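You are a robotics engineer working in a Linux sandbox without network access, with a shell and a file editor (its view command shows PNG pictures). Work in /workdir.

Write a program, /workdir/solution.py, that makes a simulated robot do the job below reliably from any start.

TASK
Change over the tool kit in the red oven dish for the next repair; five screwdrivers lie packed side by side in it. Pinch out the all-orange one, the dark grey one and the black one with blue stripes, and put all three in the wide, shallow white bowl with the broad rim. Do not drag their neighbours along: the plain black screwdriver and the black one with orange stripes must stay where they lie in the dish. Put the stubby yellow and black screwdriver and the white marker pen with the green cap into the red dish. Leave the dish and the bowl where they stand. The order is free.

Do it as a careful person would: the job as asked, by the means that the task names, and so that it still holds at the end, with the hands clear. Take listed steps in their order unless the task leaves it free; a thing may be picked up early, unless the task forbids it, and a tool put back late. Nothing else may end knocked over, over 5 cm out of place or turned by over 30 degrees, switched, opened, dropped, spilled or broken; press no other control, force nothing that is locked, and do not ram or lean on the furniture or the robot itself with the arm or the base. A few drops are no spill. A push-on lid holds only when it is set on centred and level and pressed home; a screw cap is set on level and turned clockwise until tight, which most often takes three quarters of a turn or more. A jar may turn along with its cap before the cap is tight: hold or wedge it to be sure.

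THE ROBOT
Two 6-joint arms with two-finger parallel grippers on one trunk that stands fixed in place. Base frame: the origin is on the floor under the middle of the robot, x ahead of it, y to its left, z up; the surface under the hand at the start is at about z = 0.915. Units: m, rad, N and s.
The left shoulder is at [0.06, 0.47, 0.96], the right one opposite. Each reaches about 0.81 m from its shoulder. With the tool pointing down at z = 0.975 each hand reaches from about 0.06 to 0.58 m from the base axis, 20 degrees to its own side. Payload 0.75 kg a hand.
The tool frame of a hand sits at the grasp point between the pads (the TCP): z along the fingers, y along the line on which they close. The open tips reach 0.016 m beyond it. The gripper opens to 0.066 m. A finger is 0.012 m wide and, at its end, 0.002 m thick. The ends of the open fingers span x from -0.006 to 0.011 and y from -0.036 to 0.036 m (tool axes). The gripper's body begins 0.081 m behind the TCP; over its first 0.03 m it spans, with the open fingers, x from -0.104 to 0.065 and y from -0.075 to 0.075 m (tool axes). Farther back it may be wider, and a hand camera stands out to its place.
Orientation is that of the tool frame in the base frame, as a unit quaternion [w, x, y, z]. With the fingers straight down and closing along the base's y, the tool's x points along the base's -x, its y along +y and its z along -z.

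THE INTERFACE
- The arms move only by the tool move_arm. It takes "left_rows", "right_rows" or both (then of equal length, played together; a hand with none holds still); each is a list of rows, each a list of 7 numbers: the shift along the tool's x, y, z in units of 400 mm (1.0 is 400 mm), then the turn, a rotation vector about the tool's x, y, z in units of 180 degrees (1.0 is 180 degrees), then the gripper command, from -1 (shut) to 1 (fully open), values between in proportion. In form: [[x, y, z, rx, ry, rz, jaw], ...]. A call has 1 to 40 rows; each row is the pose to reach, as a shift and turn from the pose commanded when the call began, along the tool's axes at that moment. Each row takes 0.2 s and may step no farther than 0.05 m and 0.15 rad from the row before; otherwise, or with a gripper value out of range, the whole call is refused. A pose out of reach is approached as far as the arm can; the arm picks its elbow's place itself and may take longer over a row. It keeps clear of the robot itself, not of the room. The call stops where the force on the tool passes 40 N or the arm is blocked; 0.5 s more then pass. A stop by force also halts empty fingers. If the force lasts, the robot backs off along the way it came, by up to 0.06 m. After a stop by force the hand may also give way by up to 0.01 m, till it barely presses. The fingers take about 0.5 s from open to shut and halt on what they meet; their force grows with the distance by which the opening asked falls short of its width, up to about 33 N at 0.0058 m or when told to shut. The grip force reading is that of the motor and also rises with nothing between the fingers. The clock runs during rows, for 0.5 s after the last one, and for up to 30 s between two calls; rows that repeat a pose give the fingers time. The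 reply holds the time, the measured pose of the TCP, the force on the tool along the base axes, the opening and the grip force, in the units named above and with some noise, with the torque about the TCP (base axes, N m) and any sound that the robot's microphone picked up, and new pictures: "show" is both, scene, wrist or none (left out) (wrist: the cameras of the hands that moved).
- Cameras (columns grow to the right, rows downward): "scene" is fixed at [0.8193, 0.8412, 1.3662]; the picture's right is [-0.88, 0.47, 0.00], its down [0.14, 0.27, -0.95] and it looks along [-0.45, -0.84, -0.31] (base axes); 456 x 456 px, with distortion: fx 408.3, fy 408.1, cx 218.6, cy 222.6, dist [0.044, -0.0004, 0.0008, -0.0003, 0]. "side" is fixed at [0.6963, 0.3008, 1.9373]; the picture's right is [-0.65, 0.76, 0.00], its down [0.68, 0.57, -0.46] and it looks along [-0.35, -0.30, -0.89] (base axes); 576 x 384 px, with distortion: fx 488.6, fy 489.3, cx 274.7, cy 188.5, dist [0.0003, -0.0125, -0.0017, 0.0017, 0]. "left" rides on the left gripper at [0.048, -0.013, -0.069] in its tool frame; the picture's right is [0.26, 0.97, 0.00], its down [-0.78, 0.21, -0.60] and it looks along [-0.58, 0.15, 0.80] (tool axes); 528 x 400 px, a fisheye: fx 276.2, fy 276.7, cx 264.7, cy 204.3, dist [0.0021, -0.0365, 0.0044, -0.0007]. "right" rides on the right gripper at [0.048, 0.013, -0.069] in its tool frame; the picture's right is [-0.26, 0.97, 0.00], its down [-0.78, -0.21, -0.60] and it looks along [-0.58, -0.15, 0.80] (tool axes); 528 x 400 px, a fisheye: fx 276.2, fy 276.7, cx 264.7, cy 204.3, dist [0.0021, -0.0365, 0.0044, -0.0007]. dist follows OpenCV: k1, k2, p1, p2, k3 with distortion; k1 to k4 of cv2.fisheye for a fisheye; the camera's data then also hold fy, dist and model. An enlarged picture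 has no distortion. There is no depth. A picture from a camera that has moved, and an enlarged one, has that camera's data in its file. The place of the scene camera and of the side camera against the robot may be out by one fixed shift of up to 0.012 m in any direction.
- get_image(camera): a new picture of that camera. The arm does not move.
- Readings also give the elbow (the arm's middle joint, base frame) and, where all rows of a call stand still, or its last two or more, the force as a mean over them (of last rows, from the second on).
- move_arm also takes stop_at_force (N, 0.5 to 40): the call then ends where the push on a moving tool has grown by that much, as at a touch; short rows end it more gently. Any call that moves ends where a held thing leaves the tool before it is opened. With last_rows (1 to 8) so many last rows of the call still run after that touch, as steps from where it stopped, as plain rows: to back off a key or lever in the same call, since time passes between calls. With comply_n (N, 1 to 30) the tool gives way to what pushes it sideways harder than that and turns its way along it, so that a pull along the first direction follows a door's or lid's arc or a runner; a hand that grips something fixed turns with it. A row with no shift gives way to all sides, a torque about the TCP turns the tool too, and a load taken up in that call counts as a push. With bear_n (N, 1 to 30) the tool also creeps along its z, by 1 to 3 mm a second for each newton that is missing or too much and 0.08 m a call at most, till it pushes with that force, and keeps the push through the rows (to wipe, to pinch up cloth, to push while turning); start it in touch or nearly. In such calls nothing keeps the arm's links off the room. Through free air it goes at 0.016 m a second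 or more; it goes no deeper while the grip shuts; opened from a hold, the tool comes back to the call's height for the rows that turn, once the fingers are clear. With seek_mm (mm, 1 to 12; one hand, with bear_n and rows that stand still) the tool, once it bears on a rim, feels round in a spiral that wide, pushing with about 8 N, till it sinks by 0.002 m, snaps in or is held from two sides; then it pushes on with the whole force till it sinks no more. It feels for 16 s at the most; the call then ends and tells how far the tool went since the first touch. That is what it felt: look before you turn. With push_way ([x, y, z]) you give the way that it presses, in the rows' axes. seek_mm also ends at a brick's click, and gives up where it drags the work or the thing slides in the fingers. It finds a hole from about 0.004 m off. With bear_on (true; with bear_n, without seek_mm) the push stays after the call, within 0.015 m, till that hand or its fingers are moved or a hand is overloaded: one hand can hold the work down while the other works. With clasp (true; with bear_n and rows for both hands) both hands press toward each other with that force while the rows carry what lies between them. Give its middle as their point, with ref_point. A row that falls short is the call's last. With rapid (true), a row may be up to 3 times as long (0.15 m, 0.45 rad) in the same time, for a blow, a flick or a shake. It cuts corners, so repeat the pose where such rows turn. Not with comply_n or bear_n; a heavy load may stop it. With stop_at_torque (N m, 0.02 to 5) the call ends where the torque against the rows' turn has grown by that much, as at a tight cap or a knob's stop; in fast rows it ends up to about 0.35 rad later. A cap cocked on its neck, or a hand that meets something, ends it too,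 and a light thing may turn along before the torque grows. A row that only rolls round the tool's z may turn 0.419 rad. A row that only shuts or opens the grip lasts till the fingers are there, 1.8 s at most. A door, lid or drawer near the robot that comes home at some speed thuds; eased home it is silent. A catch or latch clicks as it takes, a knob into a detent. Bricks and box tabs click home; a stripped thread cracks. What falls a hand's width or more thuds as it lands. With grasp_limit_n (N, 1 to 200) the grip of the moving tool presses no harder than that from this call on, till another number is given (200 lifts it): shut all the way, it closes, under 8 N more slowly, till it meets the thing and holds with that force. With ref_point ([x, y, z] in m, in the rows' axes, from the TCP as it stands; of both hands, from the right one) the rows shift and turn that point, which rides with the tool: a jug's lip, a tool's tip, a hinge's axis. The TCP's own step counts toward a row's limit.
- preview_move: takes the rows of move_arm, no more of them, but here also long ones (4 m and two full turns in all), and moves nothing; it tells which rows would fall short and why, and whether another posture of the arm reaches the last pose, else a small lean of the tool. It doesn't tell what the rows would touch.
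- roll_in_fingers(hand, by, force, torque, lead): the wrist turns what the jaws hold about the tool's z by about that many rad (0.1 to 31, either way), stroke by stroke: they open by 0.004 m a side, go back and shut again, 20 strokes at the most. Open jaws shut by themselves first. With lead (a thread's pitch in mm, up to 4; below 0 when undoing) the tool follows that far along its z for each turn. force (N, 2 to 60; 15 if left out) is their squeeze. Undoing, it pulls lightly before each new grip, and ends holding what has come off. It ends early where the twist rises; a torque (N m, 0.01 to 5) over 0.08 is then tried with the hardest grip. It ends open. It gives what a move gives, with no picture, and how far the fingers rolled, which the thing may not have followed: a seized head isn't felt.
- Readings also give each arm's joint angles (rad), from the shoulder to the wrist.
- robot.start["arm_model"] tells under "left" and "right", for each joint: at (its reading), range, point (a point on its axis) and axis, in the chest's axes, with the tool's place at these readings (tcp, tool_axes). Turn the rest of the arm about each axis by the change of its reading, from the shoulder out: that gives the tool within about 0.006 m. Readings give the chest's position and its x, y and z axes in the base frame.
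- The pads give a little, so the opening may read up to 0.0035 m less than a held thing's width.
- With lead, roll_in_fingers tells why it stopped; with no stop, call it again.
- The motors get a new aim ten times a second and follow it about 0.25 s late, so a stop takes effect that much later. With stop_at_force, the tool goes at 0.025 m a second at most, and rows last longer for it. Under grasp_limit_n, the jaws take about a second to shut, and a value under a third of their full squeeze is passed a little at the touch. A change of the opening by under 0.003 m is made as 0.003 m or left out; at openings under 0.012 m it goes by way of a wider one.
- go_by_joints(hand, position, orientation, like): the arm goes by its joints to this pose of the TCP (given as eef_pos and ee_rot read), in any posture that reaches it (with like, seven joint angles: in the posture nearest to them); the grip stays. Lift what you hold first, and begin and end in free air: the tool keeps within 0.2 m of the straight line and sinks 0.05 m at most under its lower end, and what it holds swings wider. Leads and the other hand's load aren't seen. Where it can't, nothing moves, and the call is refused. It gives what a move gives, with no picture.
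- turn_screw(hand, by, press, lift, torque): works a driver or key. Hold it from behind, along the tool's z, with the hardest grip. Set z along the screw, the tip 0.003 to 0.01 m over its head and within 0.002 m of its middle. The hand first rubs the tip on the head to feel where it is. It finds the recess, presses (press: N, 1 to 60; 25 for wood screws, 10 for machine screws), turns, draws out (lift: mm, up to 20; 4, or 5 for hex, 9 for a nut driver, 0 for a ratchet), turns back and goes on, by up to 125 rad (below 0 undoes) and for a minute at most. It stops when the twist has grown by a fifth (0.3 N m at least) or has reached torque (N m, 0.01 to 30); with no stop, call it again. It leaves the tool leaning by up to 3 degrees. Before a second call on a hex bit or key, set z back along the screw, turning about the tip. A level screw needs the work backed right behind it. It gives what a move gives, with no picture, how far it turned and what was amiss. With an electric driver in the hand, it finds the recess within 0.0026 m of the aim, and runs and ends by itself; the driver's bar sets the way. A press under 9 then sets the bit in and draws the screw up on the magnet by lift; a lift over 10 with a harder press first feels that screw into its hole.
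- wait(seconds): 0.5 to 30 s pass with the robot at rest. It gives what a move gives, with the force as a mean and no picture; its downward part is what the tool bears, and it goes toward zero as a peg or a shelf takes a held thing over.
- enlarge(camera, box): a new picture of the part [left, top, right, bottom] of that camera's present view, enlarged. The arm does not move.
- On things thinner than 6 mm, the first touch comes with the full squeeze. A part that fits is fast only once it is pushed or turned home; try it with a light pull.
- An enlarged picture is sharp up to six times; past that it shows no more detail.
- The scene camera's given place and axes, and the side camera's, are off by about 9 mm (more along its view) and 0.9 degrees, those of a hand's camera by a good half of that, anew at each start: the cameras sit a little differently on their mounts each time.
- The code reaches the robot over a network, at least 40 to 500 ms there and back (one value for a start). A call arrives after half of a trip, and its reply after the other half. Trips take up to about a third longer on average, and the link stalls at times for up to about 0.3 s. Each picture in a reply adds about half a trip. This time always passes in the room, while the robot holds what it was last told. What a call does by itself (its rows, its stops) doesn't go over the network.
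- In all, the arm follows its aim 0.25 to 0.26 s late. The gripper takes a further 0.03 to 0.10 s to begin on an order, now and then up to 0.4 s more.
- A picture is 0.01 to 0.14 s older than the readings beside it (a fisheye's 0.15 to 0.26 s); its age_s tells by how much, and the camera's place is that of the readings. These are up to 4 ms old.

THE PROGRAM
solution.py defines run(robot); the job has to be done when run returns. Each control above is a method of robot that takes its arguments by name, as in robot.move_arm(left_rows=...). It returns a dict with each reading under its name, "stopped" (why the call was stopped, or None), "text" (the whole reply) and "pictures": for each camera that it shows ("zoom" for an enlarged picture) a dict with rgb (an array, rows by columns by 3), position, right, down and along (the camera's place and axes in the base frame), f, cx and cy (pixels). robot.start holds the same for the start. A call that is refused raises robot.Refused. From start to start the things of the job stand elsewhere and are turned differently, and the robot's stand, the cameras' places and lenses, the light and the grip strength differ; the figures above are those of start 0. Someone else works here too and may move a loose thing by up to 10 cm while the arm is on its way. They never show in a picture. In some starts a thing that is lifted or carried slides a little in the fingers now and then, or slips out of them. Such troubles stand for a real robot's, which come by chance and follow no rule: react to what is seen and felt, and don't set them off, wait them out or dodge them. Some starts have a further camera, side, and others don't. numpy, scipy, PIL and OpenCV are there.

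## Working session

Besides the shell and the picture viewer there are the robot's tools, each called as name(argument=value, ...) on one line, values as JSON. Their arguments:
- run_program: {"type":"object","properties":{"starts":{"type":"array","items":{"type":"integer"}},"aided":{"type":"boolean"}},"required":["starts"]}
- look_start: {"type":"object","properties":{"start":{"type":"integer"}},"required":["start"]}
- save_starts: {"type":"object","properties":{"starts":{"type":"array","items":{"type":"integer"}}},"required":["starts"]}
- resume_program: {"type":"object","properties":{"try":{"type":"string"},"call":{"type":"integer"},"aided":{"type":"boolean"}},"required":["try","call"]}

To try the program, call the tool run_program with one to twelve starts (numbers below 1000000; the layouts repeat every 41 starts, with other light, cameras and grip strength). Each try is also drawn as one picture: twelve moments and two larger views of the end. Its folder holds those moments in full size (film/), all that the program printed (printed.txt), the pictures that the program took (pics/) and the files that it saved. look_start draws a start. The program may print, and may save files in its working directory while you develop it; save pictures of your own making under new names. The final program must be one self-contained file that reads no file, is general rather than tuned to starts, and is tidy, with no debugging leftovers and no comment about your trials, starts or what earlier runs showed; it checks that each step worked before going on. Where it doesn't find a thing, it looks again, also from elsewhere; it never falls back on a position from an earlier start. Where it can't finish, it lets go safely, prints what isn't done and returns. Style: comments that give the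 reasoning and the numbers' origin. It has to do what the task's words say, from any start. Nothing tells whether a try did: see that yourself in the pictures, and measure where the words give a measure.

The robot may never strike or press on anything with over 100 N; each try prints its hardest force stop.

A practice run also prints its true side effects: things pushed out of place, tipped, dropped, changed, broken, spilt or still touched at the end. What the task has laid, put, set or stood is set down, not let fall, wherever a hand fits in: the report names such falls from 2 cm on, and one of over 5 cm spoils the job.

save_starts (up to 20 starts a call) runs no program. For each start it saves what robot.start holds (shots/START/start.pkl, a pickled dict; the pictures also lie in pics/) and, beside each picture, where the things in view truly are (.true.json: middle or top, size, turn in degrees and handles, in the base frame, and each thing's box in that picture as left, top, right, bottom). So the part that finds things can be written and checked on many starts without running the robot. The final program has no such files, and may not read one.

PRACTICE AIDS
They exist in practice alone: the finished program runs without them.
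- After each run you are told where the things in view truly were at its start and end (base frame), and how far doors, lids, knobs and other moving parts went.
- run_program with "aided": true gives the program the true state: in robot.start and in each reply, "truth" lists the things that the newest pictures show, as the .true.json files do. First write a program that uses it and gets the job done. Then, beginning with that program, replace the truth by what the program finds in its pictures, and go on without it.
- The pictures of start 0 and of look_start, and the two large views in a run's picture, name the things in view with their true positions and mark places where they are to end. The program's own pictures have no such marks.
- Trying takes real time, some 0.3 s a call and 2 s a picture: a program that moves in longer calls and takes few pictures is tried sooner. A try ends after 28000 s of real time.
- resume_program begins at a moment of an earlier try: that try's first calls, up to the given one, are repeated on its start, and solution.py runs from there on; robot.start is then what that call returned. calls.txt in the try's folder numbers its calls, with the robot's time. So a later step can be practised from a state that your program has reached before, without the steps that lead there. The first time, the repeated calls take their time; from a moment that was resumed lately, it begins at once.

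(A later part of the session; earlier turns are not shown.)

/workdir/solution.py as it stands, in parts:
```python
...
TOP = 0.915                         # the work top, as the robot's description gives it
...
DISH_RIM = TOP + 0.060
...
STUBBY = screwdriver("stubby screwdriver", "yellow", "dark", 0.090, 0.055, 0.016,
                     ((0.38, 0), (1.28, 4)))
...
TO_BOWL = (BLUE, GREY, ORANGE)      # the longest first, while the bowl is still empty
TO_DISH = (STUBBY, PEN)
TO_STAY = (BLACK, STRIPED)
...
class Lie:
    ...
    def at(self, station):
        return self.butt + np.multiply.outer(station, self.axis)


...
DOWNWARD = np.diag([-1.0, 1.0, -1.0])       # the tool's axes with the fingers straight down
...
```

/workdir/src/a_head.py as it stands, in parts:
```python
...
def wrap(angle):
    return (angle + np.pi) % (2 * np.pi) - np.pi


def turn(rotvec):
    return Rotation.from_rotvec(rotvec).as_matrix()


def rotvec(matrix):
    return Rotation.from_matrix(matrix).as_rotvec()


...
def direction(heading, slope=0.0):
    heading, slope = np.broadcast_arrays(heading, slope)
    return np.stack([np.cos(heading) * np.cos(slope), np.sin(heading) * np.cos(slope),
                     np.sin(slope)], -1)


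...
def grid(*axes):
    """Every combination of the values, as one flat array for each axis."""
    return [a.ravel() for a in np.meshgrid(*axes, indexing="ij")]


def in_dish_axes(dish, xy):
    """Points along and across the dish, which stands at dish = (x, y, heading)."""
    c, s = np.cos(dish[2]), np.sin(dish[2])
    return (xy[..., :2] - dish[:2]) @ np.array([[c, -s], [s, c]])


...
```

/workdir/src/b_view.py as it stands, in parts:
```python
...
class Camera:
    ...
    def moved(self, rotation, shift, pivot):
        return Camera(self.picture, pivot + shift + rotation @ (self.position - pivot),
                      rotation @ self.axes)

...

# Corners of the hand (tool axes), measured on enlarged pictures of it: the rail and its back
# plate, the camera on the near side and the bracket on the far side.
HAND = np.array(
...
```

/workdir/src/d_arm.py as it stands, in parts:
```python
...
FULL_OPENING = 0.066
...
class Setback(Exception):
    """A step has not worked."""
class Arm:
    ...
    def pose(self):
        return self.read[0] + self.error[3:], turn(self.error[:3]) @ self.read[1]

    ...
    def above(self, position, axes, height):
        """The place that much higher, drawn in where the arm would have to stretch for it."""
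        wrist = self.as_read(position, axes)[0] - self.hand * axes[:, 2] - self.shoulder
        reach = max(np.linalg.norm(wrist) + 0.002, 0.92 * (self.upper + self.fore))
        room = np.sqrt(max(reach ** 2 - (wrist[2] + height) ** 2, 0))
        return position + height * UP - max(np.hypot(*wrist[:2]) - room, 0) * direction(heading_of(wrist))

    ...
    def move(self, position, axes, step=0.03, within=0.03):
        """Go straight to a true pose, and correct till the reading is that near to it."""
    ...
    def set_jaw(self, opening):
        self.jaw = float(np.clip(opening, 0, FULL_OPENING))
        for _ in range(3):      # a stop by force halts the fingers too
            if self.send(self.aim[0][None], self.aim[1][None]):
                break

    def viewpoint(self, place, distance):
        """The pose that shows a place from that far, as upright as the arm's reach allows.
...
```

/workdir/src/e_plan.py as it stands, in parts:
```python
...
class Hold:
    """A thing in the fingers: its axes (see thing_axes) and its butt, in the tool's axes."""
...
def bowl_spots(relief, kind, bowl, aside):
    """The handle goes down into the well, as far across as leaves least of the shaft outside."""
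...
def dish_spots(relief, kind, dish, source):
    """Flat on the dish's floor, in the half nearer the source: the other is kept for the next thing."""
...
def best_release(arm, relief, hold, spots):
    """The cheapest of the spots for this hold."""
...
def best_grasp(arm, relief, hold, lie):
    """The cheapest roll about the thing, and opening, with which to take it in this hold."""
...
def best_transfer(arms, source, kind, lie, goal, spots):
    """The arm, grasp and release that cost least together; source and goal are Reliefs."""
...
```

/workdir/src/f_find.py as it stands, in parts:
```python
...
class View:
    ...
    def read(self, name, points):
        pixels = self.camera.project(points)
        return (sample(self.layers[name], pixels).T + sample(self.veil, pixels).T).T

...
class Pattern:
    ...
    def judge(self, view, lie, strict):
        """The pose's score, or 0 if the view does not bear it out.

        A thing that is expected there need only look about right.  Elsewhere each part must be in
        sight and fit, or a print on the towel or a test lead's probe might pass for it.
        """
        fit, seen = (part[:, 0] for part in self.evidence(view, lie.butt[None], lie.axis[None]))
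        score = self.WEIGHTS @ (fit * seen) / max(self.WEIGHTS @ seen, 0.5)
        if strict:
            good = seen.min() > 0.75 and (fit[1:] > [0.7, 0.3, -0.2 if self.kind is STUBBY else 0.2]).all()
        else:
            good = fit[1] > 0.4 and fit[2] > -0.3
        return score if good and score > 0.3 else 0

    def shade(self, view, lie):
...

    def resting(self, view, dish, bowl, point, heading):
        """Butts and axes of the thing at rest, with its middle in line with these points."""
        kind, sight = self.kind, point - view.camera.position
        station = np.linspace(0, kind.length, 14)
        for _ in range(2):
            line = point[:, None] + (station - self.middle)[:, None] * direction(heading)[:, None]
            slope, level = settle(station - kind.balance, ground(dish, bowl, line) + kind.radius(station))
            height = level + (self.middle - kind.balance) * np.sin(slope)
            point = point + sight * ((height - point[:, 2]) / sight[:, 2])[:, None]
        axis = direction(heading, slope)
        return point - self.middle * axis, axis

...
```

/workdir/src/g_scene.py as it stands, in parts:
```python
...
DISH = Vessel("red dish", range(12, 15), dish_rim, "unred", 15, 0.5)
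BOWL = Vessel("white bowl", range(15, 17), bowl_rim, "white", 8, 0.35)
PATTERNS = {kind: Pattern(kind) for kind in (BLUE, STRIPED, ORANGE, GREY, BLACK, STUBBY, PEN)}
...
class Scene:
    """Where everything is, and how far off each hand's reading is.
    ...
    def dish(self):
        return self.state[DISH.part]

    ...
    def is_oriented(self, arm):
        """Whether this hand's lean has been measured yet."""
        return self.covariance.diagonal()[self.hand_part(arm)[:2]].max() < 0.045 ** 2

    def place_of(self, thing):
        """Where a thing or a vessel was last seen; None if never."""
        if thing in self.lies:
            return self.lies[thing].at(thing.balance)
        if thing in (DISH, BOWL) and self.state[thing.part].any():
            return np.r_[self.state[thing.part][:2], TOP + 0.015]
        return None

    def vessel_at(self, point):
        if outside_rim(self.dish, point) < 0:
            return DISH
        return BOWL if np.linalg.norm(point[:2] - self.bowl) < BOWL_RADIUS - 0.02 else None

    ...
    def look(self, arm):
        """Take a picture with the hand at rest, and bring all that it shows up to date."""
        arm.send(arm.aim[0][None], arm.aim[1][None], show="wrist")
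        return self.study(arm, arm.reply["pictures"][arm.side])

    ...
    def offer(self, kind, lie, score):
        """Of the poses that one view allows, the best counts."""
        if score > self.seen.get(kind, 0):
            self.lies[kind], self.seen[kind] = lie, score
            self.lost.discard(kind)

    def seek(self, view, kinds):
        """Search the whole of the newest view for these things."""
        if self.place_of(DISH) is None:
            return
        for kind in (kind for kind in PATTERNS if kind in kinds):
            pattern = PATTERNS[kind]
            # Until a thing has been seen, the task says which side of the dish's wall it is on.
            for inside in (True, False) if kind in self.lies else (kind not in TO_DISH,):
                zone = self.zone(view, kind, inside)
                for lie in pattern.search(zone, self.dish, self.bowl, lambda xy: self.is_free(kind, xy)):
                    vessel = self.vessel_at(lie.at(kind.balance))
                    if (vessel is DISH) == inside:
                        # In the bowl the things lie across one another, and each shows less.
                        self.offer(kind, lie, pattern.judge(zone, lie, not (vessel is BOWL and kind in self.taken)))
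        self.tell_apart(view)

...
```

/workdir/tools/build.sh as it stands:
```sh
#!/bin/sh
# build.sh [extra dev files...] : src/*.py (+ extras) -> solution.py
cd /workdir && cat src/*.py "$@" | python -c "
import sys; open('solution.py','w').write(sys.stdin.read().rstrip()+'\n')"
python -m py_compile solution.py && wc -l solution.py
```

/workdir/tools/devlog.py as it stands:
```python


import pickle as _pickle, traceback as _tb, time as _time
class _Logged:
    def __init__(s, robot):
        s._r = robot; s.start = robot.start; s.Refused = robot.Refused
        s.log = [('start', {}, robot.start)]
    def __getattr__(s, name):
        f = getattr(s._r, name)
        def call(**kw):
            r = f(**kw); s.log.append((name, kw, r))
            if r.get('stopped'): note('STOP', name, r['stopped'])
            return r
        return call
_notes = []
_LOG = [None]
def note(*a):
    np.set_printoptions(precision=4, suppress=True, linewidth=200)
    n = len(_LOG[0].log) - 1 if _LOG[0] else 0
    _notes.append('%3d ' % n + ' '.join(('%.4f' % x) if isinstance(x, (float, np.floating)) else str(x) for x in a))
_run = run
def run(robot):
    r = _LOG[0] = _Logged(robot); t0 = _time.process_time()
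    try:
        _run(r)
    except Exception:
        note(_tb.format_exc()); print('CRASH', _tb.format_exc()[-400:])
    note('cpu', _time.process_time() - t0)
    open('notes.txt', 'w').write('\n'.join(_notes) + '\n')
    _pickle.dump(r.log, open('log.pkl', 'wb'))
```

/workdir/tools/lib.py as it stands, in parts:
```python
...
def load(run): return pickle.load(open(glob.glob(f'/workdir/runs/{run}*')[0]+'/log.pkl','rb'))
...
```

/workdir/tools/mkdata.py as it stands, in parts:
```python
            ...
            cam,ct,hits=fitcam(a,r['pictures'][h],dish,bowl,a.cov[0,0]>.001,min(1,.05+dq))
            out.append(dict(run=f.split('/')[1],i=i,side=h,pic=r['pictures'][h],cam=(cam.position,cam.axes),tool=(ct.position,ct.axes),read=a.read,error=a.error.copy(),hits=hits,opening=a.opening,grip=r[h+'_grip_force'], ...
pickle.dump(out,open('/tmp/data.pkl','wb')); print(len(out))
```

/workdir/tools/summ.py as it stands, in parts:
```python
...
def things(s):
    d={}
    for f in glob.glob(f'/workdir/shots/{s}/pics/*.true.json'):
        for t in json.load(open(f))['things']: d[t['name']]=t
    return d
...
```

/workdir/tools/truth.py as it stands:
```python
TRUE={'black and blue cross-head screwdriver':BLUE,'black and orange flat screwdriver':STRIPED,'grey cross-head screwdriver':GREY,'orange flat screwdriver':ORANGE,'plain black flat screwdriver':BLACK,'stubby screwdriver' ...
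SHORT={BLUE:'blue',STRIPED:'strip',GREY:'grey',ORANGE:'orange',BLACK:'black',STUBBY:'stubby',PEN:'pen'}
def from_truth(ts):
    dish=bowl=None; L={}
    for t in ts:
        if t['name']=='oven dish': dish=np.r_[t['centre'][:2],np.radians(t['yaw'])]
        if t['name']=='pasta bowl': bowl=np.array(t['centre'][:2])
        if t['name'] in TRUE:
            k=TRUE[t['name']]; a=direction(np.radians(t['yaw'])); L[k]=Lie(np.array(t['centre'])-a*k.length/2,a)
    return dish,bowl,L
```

View /workdir/view/a.png

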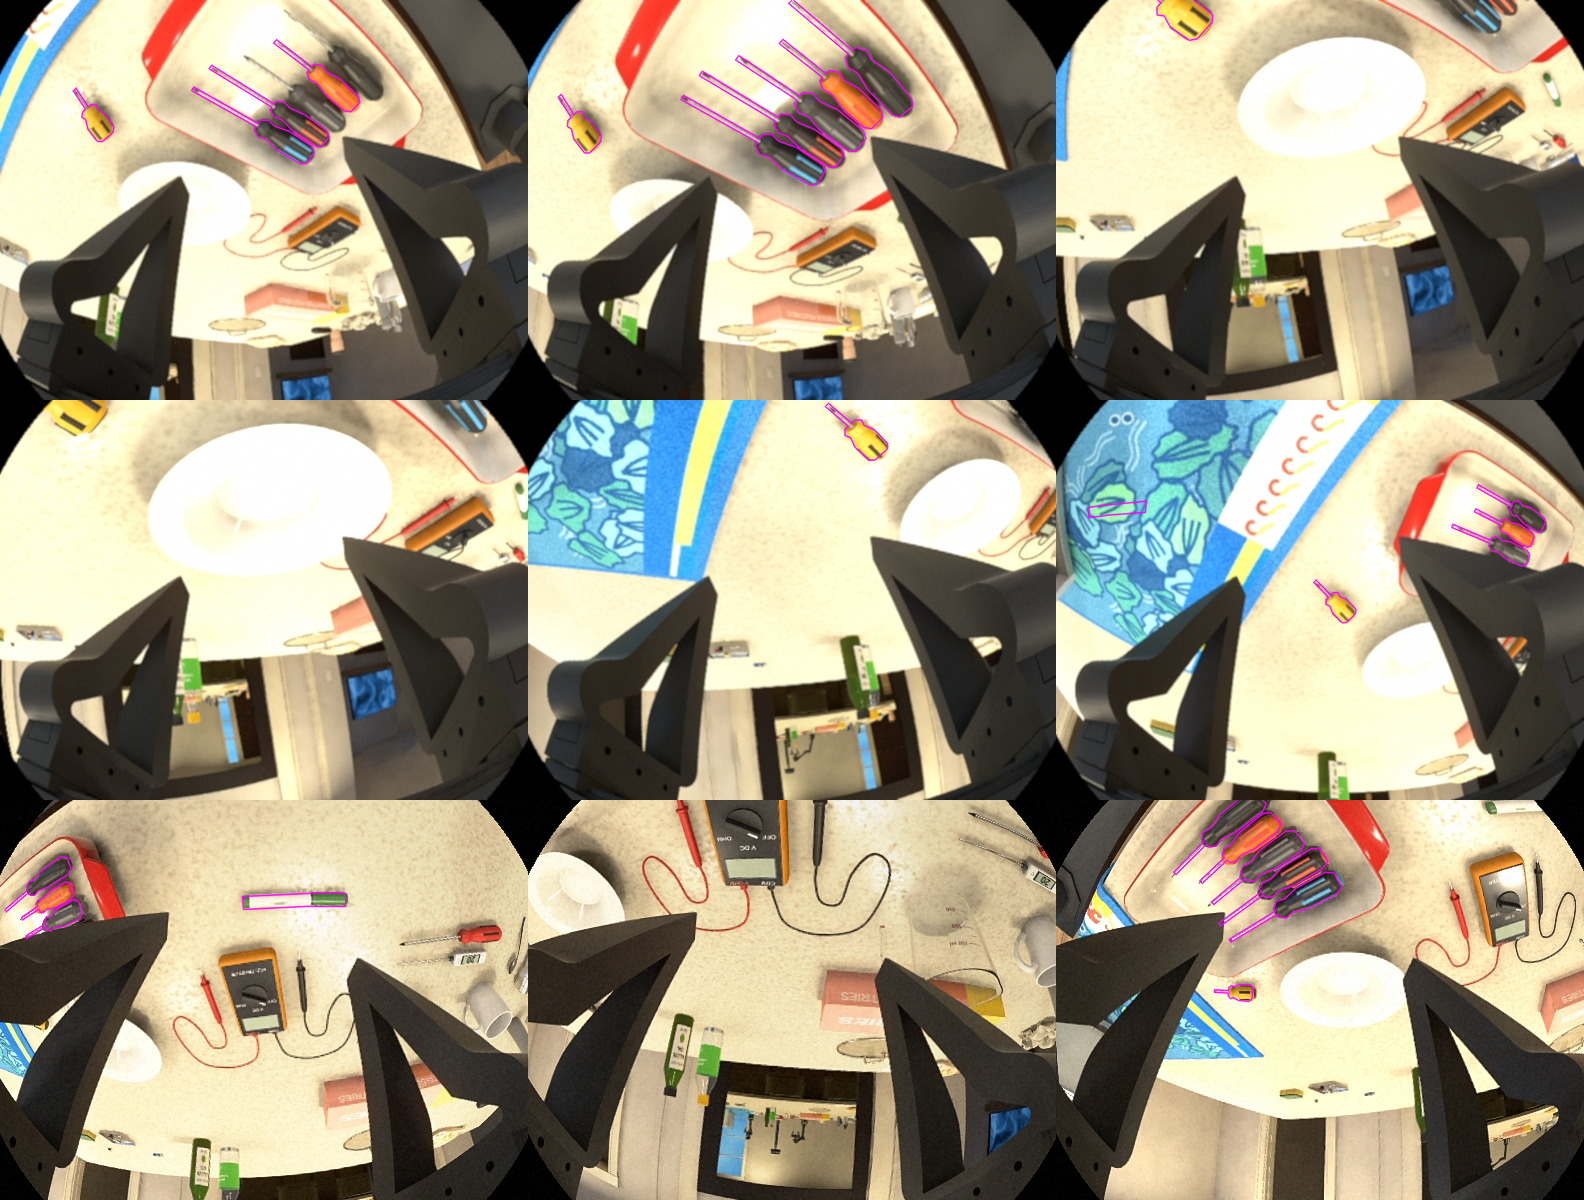

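```bash
cd /workdir && python - <<'EOF'
p='/workdir/src/f_find.py'; s=open(p).read()
s=s.replace('''        if strict:
            good = seen.min() > 0.75 and (fit[1:] > [0.7, 0.3, -0.2 if self.kind is STUBBY else 0.2]).all()
        else:
            good = fit[1] > 0.4 and fit[2] > -0.3
        return score if good and score > 0.3 else 0
''','''        # The stubby and the pen lie free, with their whole outline to show; the others are packed.
        least = (0.5, 0.7, 0.3, -0.2) if self.kind in TO_DISH else (-1, 0.7, 0.3, 0.2)
        good = seen.min() > 0.75 and (fit > least).all() if strict else fit[1] > 0.4 and fit[2] > -0.3
        return score if good and score > 0.3 else 0
''')
s=s.replace('''    def resting(self''','''    def in_fingers(self, view, pose, hold):
        """The hold as the view shows it, and its score: between pads a thing can only slide and pivot."""
        near = np.stack(grid(*[[0, -1, 1]] * 3), 1)
        best = np.zeros(3)      # the slide along it and across it, and the pivot as a shift at 5 cm
        for moves in (np.stack(grid(0.004 * np.arange(-8, 9), 0, 0.003 * np.arange(-32, 33)), 1),
                      0.002 * near, 0.0015 * near, 0.001 * near, 0.001 * near):
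            x = best + moves
            pivot = turn(np.outer(x[:, 2] / 0.05, [0, 1, 0]))
            axes = pivot @ hold.axes
            butt = PADS + pivot @ (hold.butt - PADS) + x[:, :1] * axes[:, :, 0] + x[:, 1:2] * axes[:, :, 2]
            score = self.score(view, pose[0] + butt @ pose[1].T, axes[:, :, 0] @ pose[1].T)
            # Unless the picture is clearly for it, the thing is taken not to have moved.
            i = (score - 0.12 * (1 - np.exp(-(x[:, 0] / 0.012) ** 2 - (x[:, 2] / 0.012) ** 2))
                 - 0.02 * (x[:, 1] / 0.003) ** 2).argmax()
            best = x[i]
        return Hold(axes[i], butt[i], hold.width), score[i]

    def resting(self''')
open(p,'w').write(s)
p='/workdir/src/b_view.py'; s=open(p).read()
s=s.replace('''
# Corners of the hand''','''PADS = np.array([0.0037, 0, 0.007])     # the middle of where the pads meet a thing

# Corners of the hand''')
open(p,'w').write(s)
p='/workdir/src/g_scene.py'; s=open(p).read()
s=s.replace('''                        # In the bowl the things lie across one another, and each shows less.
                        self.offer(kind, lie, pattern.judge(zone, lie, not (vessel is BOWL and kind in self.taken)))
''','''                        # Where they were put, things lie across one another and each shows less.
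                        expected = kind in self.taken and vessel is GOALS[kind]
                        self.offer(kind, lie, pattern.judge(zone, lie, not expected))
''').replace('''TWINS =''','''GOALS = {**dict.fromkeys(TO_BOWL, BOWL), **dict.fromkeys(TO_DISH + TO_STAY, DISH)}
TWINS =''')
open(p,'w').write(s)
EOF
cat > src/h_job.py <<'EOF'


# ----------------------------------------------------------------------------------------------
# The job
# ----------------------------------------------------------------------------------------------

CLEAR = DISH_RIM + 0.065        # the empty hand travels above this, well over all that is in play
TRIES = 7                       # for each thing


def backed_off(move, height):
    """Back along the fingers from a grasp or release up to this height, with the place in view."""
    return move.position - move.axes @ [-0.014, 0, max(0.105, (height - move.position[2]) / -move.axes[2, 2])]


class Job:
    def __init__(self, robot):
        self.scene = Scene(robot)
        self.arms = self.scene.arms

    # Getting about

    def safe_height(self, arm):
        """A held thing may pivot in the fingers, so even hanging down it must clear the dish's rim."""
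        if not arm.load:
            return CLEAR
        ends = arm.hold.butt + np.outer([0, arm.load.length], arm.hold.axes[:, 0])
        return max(CLEAR, DISH_RIM + 0.01 + np.linalg.norm(ends, axis=1).max())

    def rise(self, arm):
        """Straight up to the height for travel; gently for as long as something may be near."""
        position, axes = arm.pose
        height = self.safe_height(arm) - position[2]
        if height > 0.05:
            arm.move(arm.above(position, axes, 0.035), axes, step=0.012)
        if height > 0.012:
            arm.move(arm.above(position, axes, height), axes)

    def travel(self, arm, position, axes, within=0.03):
        for other in self.arms:
            if other is not arm:
                self.park(other)
        self.rise(arm)
        height = self.safe_height(arm) - position[2]
        arm.move(arm.above(position, axes, max(height, 0)), axes, 0.03 if arm.load else 0.045, within)

    def park(self, arm):
        """High on its own side, out of the other arm's way."""
        position = np.array([0.28, 0.9 * arm.shoulder[1], TOP + 0.245])
        if np.linalg.norm(arm.pose[0] - position) > 0.08:
            self.rise(arm)
            arm.move(arm.above(*arm.pose, max(0, position[2] - 0.04 - arm.pose[0][2])), arm.pose[1], 0.045)
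            arm.move(position, DOWNWARD, 0.045, 0.05)

    # Looking

    def view(self, place, distance, kinds, arm=None):
        """Look at a place, with the arm that is nearer unless one is given, and seek these things."""
        arm = arm or min(self.arms, key=lambda arm: np.linalg.norm(place - arm.shoulder)
                         + 0.3 * np.linalg.norm(place - arm.pose[0]))
        if not arm.load:
            arm.jaw = FULL_OPENING
        position, axes = arm.viewpoint(place, distance)
        self.travel(arm, position, axes, 0.04)
        view = self.scene.look(arm)
        self.scene.seek(view, kinds | self.scene.lost & set(TO_DISH) - set(self.scene.lies) - {arm.load})

    def find(self, *wanted, arm=None):
        """Look from one place after another till none of these is lost."""
        scene = self.scene
        for thing in wanted:
            if thing not in scene.lost:
                continue
            last = scene.place_of(thing)
            if last is None and thing in TO_BOWL + TO_STAY:
                last = scene.place_of(DISH)
            centre = next(p for p in (last, scene.place_of(DISH), np.array([0.45, 0, TOP])) if p is not None)
            # Views 25 cm apart overlap, and these cover all of the top that the arms can reach.
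            wide = np.stack(grid([0.36, 0.58, 0.78], np.arange(-0.5, 0.6, 0.25), TOP + 0.015), 1)
            places = [(place, 0.27) for place in sorted(wide, key=lambda p: np.linalg.norm(p - centre))]
            if last is not None:
                around = last + 0.05 * direction(np.radians([180, 60, 300]))
                places = [(last, 0.2), (last, 0.26), *((place, 0.19) for place in around), *places]
            for place, distance in places:
                self.view(place, distance, scene.lost & {*wanted, *TWINS} & set(PATTERNS) - {DISH}
                          if thing in TWINS else scene.lost & set(wanted), arm)
                if thing not in scene.lost:
                    break
            else:
                raise Setback(f"the {thing.name} was not found")

    def is_done(self, kind):
        scene = self.scene
        return kind not in scene.lost and scene.vessel_at(scene.place_of(kind)) is GOALS[kind]

    # Moving one thing

    def spots(self, kind):
        """The relief round the thing's goal, and the ways to set it down there."""
        scene = self.scene
        relief = scene.relief(scene.place_of(GOALS[kind]), kind)
        if GOALS[kind] is DISH:
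            return relief, dish_spots(relief, kind, scene.dish, self.source)
        first = not any(self.is_done(other) for other in TO_BOWL)
        return relief, bowl_spots(relief, kind, scene.bowl, 0 if first else 0.03)

    def pick(self, kind):
        """Pinch the thing and lift it clear.  Returns the arm that has it."""
        scene = self.scene
        self.source = scene.place_of(kind)
        _, arm, grasp, _ = best_transfer(self.arms, scene.relief(self.source, kind), kind,
                                         scene.lies[kind], *self.spots(kind))
        note("== plan", SHORT[kind], arm and arm.side, _ and _.cost, grasp and (grasp.cost, grasp.hold.axes[:, 0].round(2), grasp.hold.butt.round(3), round(grasp.opening, 3)))
        if arm is None:
            raise Setback(f"the {kind.name} is out of reach")
        if not scene.is_oriented(arm):
            self.view((scene.place_of(DISH) + self.source) / 2, 0.27, set(), arm)
        arm.jaw = FULL_OPENING
        self.travel(arm, backed_off(grasp, CLEAR), grasp.axes, 0.008)
        scene.seek(scene.look(arm), {kind})
        grasp = self.aim_again(arm, kind, grasp)

        # A last look from 35 mm, where the hand's error is all but that of the grasp itself.
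        arm.jaw = grasp.opening
        arm.move(arm.above(grasp.position, grasp.axes, 0.075), grasp.axes, 0.02)
        arm.move(arm.above(grasp.position, grasp.axes, 0.035), grasp.axes, 0.015, 0.004)
        scene.look(arm)
        grasp = self.aim_again(arm, kind, grasp)
        arm.jaw = grasp.opening
        if np.linalg.norm((arm.pose[0] - arm.above(grasp.position, grasp.axes, 0.035))[:2]) > 0.004:
            arm.move(arm.above(grasp.position, grasp.axes, 0.03), grasp.axes, 0.01, 0.003)
        arm.move(grasp.position, grasp.axes, 0.01, 0.003)
        note("at grasp", (arm.pose[0] - grasp.position) * 1e3)

        # The pads give by up to 3.5 mm, and the thing may be pinched a little off the planned place.
        arm.set_jaw(0)
        scene.taken.add(kind)
        note("shut", arm.opening, grasp.hold.width, arm.reply[arm.side + "_grip_force"])
        if not 0.7 * grasp.hold.width - 0.0025 < arm.opening < grasp.hold.width + 0.005:
            arm.set_jaw(max(grasp.opening, arm.opening + 0.006))
            scene.lost.add(kind)
            raise Setback(f"the fingers missed the {kind.name}")
        arm.load, arm.hold = kind, grasp.hold
        del scene.lies[kind]
        self.rise(arm)
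        return arm

    def aim_again(self, arm, kind, grasp):
        """The same grasp on the thing as it has just been seen."""
        scene = self.scene
        if kind in scene.lost:
            raise Setback(f"the {kind.name} is not where it was")
        lie = scene.lies[kind]
        again = best_grasp(arm, scene.relief(lie.at(kind.balance), kind), grasp.hold, lie)
        note("again", kind in scene.seen, again.cost, (again.position - grasp.position) * 1e3)
        if (np.linalg.norm(again.position - grasp.position) > 0.025 or again.cost > grasp.cost + 40
                or np.linalg.norm(rotvec(again.axes @ grasp.axes.T)) > 0.6):
            raise Setback(f"the {kind.name} has moved")
        return again

    def plan_release(self, arm, view=None):
        """Where to let go, for the hold as the view shows it."""
        kind = arm.load
        hold = arm.hold
        if view:
            arm.hold, score = PATTERNS[kind].in_fingers(view, arm.pose, hold)
            note("inhand", score, np.degrees(rotvec(arm.hold.axes @ hold.axes.T)[1]), (arm.hold.butt - hold.butt) * 1e3)
        self.find(GOALS[kind], arm=arm)
        relief, spots = self.spots(kind)
        release = best_release(arm, relief, arm.hold, spots)
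        note("release", release.cost, release.position)
        if not np.isfinite(release.cost):
            raise Setback(f"the {GOALS[kind].name} is out of reach")
        return release

    def place(self, arm):
        """Set the held thing down at its goal, and see where it has come to rest."""
        scene, kind = self.scene, arm.load
        release = self.plan_release(arm)
        for _ in range(3):
            self.travel(arm, backed_off(release, self.safe_height(arm)), release.axes, 0.015)
            before, release = release, self.plan_release(arm, scene.look(arm))
            if np.linalg.norm(rotvec(release.axes @ before.axes.T)) < 0.25:
                break
        position, axes = release.position, release.axes
        arm.move(arm.above(position, axes, 0.075), axes, 0.02)
        arm.move(arm.above(position, axes, 0.03), axes, 0.015, 0.006)
        arm.move(position, axes, 0.008, 0.005)
        note("at release", (arm.pose[0] - position) * 1e3)
        self.let_go(arm, release.opening)
        self.rise(arm)
        self.view(scene.place_of(GOALS[kind]), 0.19, {kind}, arm)

    def let_go(self, arm, opening):
        """Open the fingers; what they held is lost till it is seen again."""
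        kind, arm.load = arm.load, None
        self.scene.lies[kind] = arm.hold.lie(*arm.pose)
        self.scene.lost.add(kind)
        arm.set_jaw(opening)

    def transfer(self, kind):
        for _ in range(TRIES):
            try:
                self.find(DISH, BOWL, kind)
                if self.is_done(kind):
                    return
                self.place(self.pick(kind))
            except Setback as setback:
                note("SETBACK", setback)
                for arm in self.arms:
                    if arm.load:
                        self.let_go(arm, FULL_OPENING / 2)
                    self.rise(arm)

    def work(self):
        self.find(DISH)
        self.view(self.scene.place_of(DISH), 0.2, {*TO_BOWL, *TO_STAY})
        self.find(*TO_BOWL, *TO_STAY)
        for kind in TO_BOWL + TO_DISH:
            self.transfer(kind)
        for arm in self.arms:
            self.park(arm)
        for kind in TO_BOWL + TO_DISH:
            if not self.is_done(kind):
                print(f"Not done: the {kind.name} is not seen in the {GOALS[kind].name}.")


def run(robot):
    Job(robot).work()
EOF
cat > tools/watch.py <<'EOF'


_study = Scene.study
_T = {}
def _report(S, arm, tag):
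    ts = arm.reply.get('truth')
    s = f'{tag} {arm.side[0]} z={arm.read[0][2]:.3f} err={np.round(arm.error * 1e3).astype(int)} lost={[SHORT.get(k, k.name[:5]) for k in S.lost]}'
    if ts:
        _T.update({t['name']: t for t in ts}); d, b, _ = from_truth(_T.values()); Lt = from_truth(ts)[2]
        if d is not None and S.place_of(DISH) is not None:
            dd = S.dish.copy(); dd[2] = d[2] + wrap(2 * (dd[2] - d[2])) / 2
            def off(p, q): return np.round(1e3 * np.r_[in_dish_axes(dd, p) - in_dish_axes(d, q), (p - q)[2:]]).astype(int)
            if b is not None and S.place_of(BOWL) is not None: s += ' bowl%s' % off(S.bowl, b)
            for k, sc in S.seen.items():
                if k in Lt: s += ' %s %.2f%s' % (SHORT[k], sc, off(S.lies[k].at(k.length / 2), Lt[k].at(k.length / 2)))
            if arm.load in Lt: s += ' HELD%s' % off(arm.hold.lie(*arm.pose).at(arm.load.length / 2), Lt[arm.load].at(arm.load.length / 2))
    else: s += ' ' + ' '.join('%s %.2f' % (SHORT[k], sc) for k, sc in S.seen.items())
    note(s)
def _wstudy(S, arm, picture):
    v = _study(S, arm, picture); S._arm = arm; _report(S, arm, 'look'); return v
Scene.study = _wstudy
_seek = Scene.seek
def _wseek(S, view, kinds):
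    _seek(S, view, kinds)
    if kinds: _report(S, S._arm, 'seek')
Scene.seek = _wseek
EOF
tools/build.sh tools/truth.py tools/watch.py tools/devlog.py
```

```text
1577 solution.py
```

run_program(starts=[0,4], aided=true)

```text
start 0: the program ran to its end; ended at 28 s after 15 calls; force stops 0; side effects: driver blue is still touched; picture: runs/013_start0/film.png
truly, at the start (base frame, m): grey cross-head screwdriver middle [0.432, -0.07, 0.936], turned -90.0 degrees; pasta bowl middle [0.67, -0.08, 0.937], turned -90.0 degrees; black and blue cross-head screwdriver middle [0.5, -0.08, 0.937], turned -90.0 degrees; orange flat screwdriver middle [0.397, -0.065, 0.935], turned -90.0 degrees; stubby screwdriver middle [0.589, -0.304, 0.931], turned 156.0 degrees; oven dish middle [0.43, -0.08, 0.945], turned -90.0 degrees; marker pen middle [0.357, 0.218, 0.924], turned 66.0 degrees; plain black flat screwdriver middle [0.362, -0.07, 0.936], turned -90.0 degrees; black and orange flat screwdriver middle [0.466, -0.078, 0.935], turned -90.0 degrees; long cross-head screwdriver middle [0.578, 0.563, 0.928], turned -87.0 degrees; probe thermometer middle [0.625, 0.555, 0.923], turned -90.0 degrees
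truly, at the end (base frame, m): grey cross-head screwdriver middle [0.425, -0.07, 0.934], turned -90.0 degrees; pasta bowl middle [0.67, -0.08, 0.937], turned -90.0 degrees; black and blue cross-head screwdriver middle [0.494, -0.09, 1.097], turned -91.0 degrees; orange flat screwdriver middle [0.389, -0.065, 0.933], turned -90.0 degrees; stubby screwdriver middle [0.589, -0.304, 0.931], turned 156.0 degrees; oven dish middle [0.43, -0.08, 0.945], turned -90.0 degrees; marker pen middle [0.357, 0.218, 0.924], turned 66.0 degrees; black and orange flat screwdriver middle [0.457, -0.078, 0.933], turned -90.0 degrees; plain black flat screwdriver middle [0.355, -0.07, 0.934], turned -90.0 degrees; red probe middle [0.639, 0.145, 0.921], turned -180.0 degrees; centre right drawer middle [0.487, -0.241, 0.752], slid to 0.0 (shut 0.0, open 0.42); multimeter dial middle [0.629, 0.22, 0.95], turned to -60.0 degrees (shut -60.0, open 60.0); long cross-head screwdriver middle [0.578, 0.563, 0.928], turned -87.0 degrees; red test lead middle [0.767, 0.116, 0.917]; multimeter middle [0.65, 0.22, 0.93], turned -90.0 degrees; probe thermometer middle [0.625, 0.555, 0.923], turned -90.0 degrees
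truly, parts that move: centre right drawer slides from 0 (shut) to 420 (open) mm: 0 at the start, 0 to 0 on the way, 0 at the end; multimeter dial turns from -60 (shut) to 60 (open) degrees: -60 at the start, -60 to -60 on the way, -60 at the end; centre left drawer slides from 0 (shut) to 420 (open) mm: 0 at the start, 0 to 0 on the way, 0 at the end
CRASH m(self.dish, point) < 0:
       ~~~~~~~~~~~^^^^^^^^^^^^^^^^^^
  File "solution.py", line 133, in outside_rim
    q = np.abs(in_dish_axes(dish, xy)) - DISH_HALF + DISH_CORNER
               ~~~~~~~~~~~~^^^^^^^^^^
  File "solution.py", line 128, in in_dish_axes
    return (xy[..., :2] - dish[:2]) @ np.array([[c, -s], [s, c]])
            ~~^^^^^^^^^
TypeError: 'NoneType' object is not subscriptable

start 4: the program ran to its end; ended at 31 s after 13 calls; force stops 0; side effects: driver blue is still touched; picture: runs/013_start4/film.png
truly, at the start (base frame, m): grey cross-head screwdriver middle [0.382, -0.07, 0.936], turned -90.0 degrees; pasta bowl middle [0.649, -0.069, 0.937], turned 179.0 degrees; black and blue cross-head screwdriver middle [0.45, -0.08, 0.937], turned -90.0 degrees; orange flat screwdriver middle [0.347, -0.065, 0.935], turned -90.0 degrees; stubby screwdriver middle [0.644, -0.27, 0.931], turned -101.0 degrees; oven dish middle [0.38, -0.08, 0.945], turned -90.0 degrees; marker pen middle [0.412, 0.139, 0.924], turned 11.0 degrees; plain black flat screwdriver middle [0.312, -0.07, 0.936], turned -90.0 degrees; black and orange flat screwdriver middle [0.416, -0.078, 0.935], turned -90.0 degrees; long cross-head screwdriver middle [0.528, 0.563, 0.928], turned -87.0 degrees; probe thermometer middle [0.575, 0.555, 0.923], turned -90.0 degrees; black probe middle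 [0.589, 0.295, 0.921], turned 180.0 degrees; multimeter dial middle [0.579, 0.22, 0.95], turned to -60.0 degrees (shut -60.0, open 60.0); multimeter middle [0.6, 0.22, 0.93], turned -90.0 degrees
truly, at the end (base frame, m): grey cross-head screwdriver middle [0.375, -0.07, 0.934], turned -90.0 degrees; pasta bowl middle [0.649, -0.069, 0.937], turned 179.0 degrees; black and blue cross-head screwdriver middle [0.433, -0.093, 1.098], turned -90.0 degrees; orange flat screwdriver middle [0.339, -0.065, 0.933], turned -90.0 degrees; stubby screwdriver middle [0.644, -0.27, 0.931], turned -101.0 degrees; oven dish middle [0.38, -0.08, 0.945], turned -90.0 degrees; marker pen middle [0.412, 0.139, 0.924], turned 11.0 degrees; black and orange flat screwdriver middle [0.407, -0.077, 0.933], turned -90.0 degrees; plain black flat screwdriver middle [0.305, -0.07, 0.934], turned -90.0 degrees; red probe middle [0.589, 0.145, 0.921], turned -180.0 degrees; long cross-head screwdriver middle [0.528, 0.563, 0.928], turned -87.0 degrees; probe thermometer middle [0.575, 0.555, 0.923], turned -90.0 degrees; multimeter dial middle [0.579, 0.22, 0.95], turned to -60.0 degrees (shut -60.0, open 60.0); multimeter middle [0.6, 0.22, 0.93], turned -90.0 degrees; red test lead middle [0.717, 0.116, 0.917]; black probe middle [0.589, 0.295, 0.921], turned 180.0 degrees
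truly, parts that move: multimeter dial turns from -60 (shut) to 60 (open) degrees: -60 at the start, -60 to -60 on the way, -60 at the end; centre right drawer slides from 0 (shut) to 420 (open) mm: 0 at the start, 0 to 0 on the way, 0 at the end
CRASH m(self.dish, point) < 0:
       ~~~~~~~~~~~^^^^^^^^^^^^^^^^^^
  File "solution.py", line 133, in outside_rim
    q = np.abs(in_dish_axes(dish, xy)) - DISH_HALF + DISH_CORNER
               ~~~~~~~~~~~~^^^^^^^^^^
  File "solution.py", line 128, in in_dish_axes
    return (xy[..., :2] - dish[:2]) @ np.array([[c, -s], [s, c]])
            ~~^^^^^^^^^
TypeError: 'NoneType' object is not subscriptable
```

```bash
cd /workdir && grep -v "^ *File\|^    \|^Trace" runs/013_start0/notes.txt | cut -c1-330; python - <<'EOF'
p='/workdir/src/h_job.py'; s=open(p).read()
s=s.replace("return kind not in scene.lost and scene.vessel_at","return kind in set(scene.lies) - scene.lost and scene.vessel_at")
open(p,'w').write(s)
EOF
tools/build.sh tools/truth.py tools/watch.py tools/devlog.py
```

```text
  0 look l z=1.159 err=[0 0 0 0 0 0] lost=['black', 'strip', 'red d', 'white', 'blue', 'grey', 'pen', 'orange', 'stubby']
  0 seek l z=1.159 err=[0 0 0 0 0 0] lost=['black', 'strip', 'red d', 'white', 'blue', 'grey', 'pen', 'orange', 'stubby']
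  0 look r z=1.162 err=[ -1 -45  11   0   0   3] lost=['black', 'strip', 'blue', 'grey', 'pen', 'orange', 'stubby'] bowl[ 0 -1]
  0 seek r z=1.162 err=[ -1 -45  11   0   0   3] lost=['black', 'strip', 'blue', 'grey', 'orange'] bowl[ 0 -1] stubby 0.83[-1 -2 -2] pen 0.89[-3  1  0]
  2 look r z=1.115 err=[-16 -49  33  -1   0   3] lost=['black', 'strip', 'blue', 'grey', 'orange'] bowl[-1  0] stubby 0.93[ 2  4 -3]
  2 seek r z=1.115 err=[-16 -49  33  -1   0   3] lost=[] bowl[-1  0] stubby 0.93[ 2  4 -3] blue 0.77[-1  4 -4] strip 0.78[ 0  1 -1] orange 0.70[ 0  1 -3] grey 0.62[ 1  3 -5] black 0.59[-1  1 -5]
  2 == plan blue right 6.3345 (np.float64(12.0321545856158), array([ 0.91, -0.  , -0.42]), array([-0.101,  0.   ,  0.059]), np.float64(0.017))
  4 look r z=1.036 err=[-33 -58  48  -3   0  -1] lost=[] bowl[0 0]
  4 seek r z=1.036 err=[-33 -58  48  -3   0  -1] lost=[] bowl[0 0]
  4 again False 7.4610 [-0.1572  0.9641  0.    ]
 10 look r z=0.974 err=[-28 -63  47  -3   0  -1] lost=[] bowl[0 0]
 10 again False 7.4610 [ 0.009  -0.0777 -0.    ]
 12 at grasp [ 1.3587 -1.8258 -0.4078]
 13 shut 0.0043 0.0052 33.5000
 15 Traceback (most recent call last):
TypeError: 'NoneType' object is not subscriptable

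 15 cpu 8.5815
1577 solution.py
```

run_program(starts=[0,4], aided=true)

```text
start 0: the program ran to its end; ended at 268 s after 134 calls; force stops 0; side effects: none; picture: runs/014_start0/film.png
truly, at the start (base frame, m): grey cross-head screwdriver middle [0.432, -0.07, 0.936], turned -90.0 degrees; pasta bowl middle [0.67, -0.08, 0.937], turned -90.0 degrees; black and blue cross-head screwdriver middle [0.5, -0.08, 0.937], turned -90.0 degrees; orange flat screwdriver middle [0.397, -0.065, 0.935], turned -90.0 degrees; stubby screwdriver middle [0.589, -0.304, 0.931], turned 156.0 degrees; oven dish middle [0.43, -0.08, 0.945], turned -90.0 degrees; marker pen middle [0.357, 0.218, 0.924], turned 66.0 degrees; plain black flat screwdriver middle [0.362, -0.07, 0.936], turned -90.0 degrees; black and orange flat screwdriver middle [0.466, -0.078, 0.935], turned -90.0 degrees; long cross-head screwdriver middle [0.578, 0.563, 0.928], turned -87.0 degrees; probe thermometer middle [0.625, 0.555, 0.923], turned -90.0 degrees
truly, at the end (base frame, m): grey cross-head screwdriver middle [0.64, -0.116, 0.952], turned -101.0 degrees; pasta bowl middle [0.67, -0.08, 0.937], turned -90.0 degrees; black and blue cross-head screwdriver middle [0.669, -0.131, 0.954], turned -100.0 degrees; orange flat screwdriver middle [0.62, -0.067, 0.96], turned -127.0 degrees; stubby screwdriver middle [0.402, -0.131, 0.935], turned -11.0 degrees; oven dish middle [0.43, -0.08, 0.945], turned -90.0 degrees; marker pen middle [0.405, -0.032, 0.93], turned -89.0 degrees; long cross-head screwdriver middle [0.578, 0.563, 0.928], turned -87.0 degrees
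truly, parts that move: centre right drawer slides from 0 (shut) to 420 (open) mm: 0 at the start, 0 to 0 on the way, 0 at the end; multimeter dial turns from -60 (shut) to 60 (open) degrees: -60 at the start, -60 to -60 on the way, -60 at the end; centre left drawer slides from 0 (shut) to 420 (open) mm: 0 at the start, 0 to 0 on the way, 0 at the end
Not done: the all-orange screwdriver is not seen in the white bowl.

start 4: the program ran to its end; ended at 334 s after 178 calls; force stops 0; side effects: stubby screwdriver was let fall 4 cm into its place; picture: runs/014_start4/film.png
truly, at the start (base frame, m): grey cross-head screwdriver middle [0.382, -0.07, 0.936], turned -90.0 degrees; pasta bowl middle [0.649, -0.069, 0.937], turned 179.0 degrees; black and blue cross-head screwdriver middle [0.45, -0.08, 0.937], turned -90.0 degrees; orange flat screwdriver middle [0.347, -0.065, 0.935], turned -90.0 degrees; stubby screwdriver middle [0.644, -0.27, 0.931], turned -101.0 degrees; oven dish middle [0.38, -0.08, 0.945], turned -90.0 degrees; marker pen middle [0.412, 0.139, 0.924], turned 11.0 degrees; plain black flat screwdriver middle [0.312, -0.07, 0.936], turned -90.0 degrees; black and orange flat screwdriver middle [0.416, -0.078, 0.935], turned -90.0 degrees; long cross-head screwdriver middle [0.528, 0.563, 0.928], turned -87.0 degrees; probe thermometer middle [0.575, 0.555, 0.923], turned -90.0 degrees; black probe middle [0.589, 0.295, 0.921], turned 180.0 degrees; multimeter dial middle [0.579, 0.22, 0.95], turned to -60.0 degrees (shut -60.0, open 60.0); multimeter middle [0.6, 0.22, 0.93], turned -90.0 degrees
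truly, at the end (base frame, m): grey cross-head screwdriver middle [0.608, -0.092, 0.952], turned 178.0 degrees; pasta bowl middle [0.649, -0.069, 0.937], turned 179.0 degrees; black and blue cross-head screwdriver middle [0.598, -0.063, 0.954], turned 178.0 degrees; orange flat screwdriver middle [0.639, -0.123, 0.96], turned -164.0 degrees; stubby screwdriver middle [0.318, -0.106, 0.935], turned 101.0 degrees; oven dish middle [0.384, -0.078, 0.945], turned -89.0 degrees; marker pen middle [0.368, -0.023, 0.93], turned 106.0 degrees; long cross-head screwdriver middle [0.528, 0.563, 0.928], turned -87.0 degrees; multimeter dial middle [0.579, 0.22, 0.95], turned to -60.0 degrees (shut -60.0, open 60.0); black probe middle [0.589, 0.295, 0.921], turned 180.0 degrees; probe thermometer middle [0.575, 0.555, 0.923], turned -90.0 degrees; multimeter middle [0.6, 0.22, 0.93], turned -90.0 degrees
truly, parts that move: multimeter dial turns from -60 (shut) to 60 (open) degrees: -60 at the start, -60 to -60 on the way, -60 at the end; centre right drawer slides from 0 (shut) to 420 (open) mm: 0 at the start, 0 to 0 on the way, 0 at the end
```

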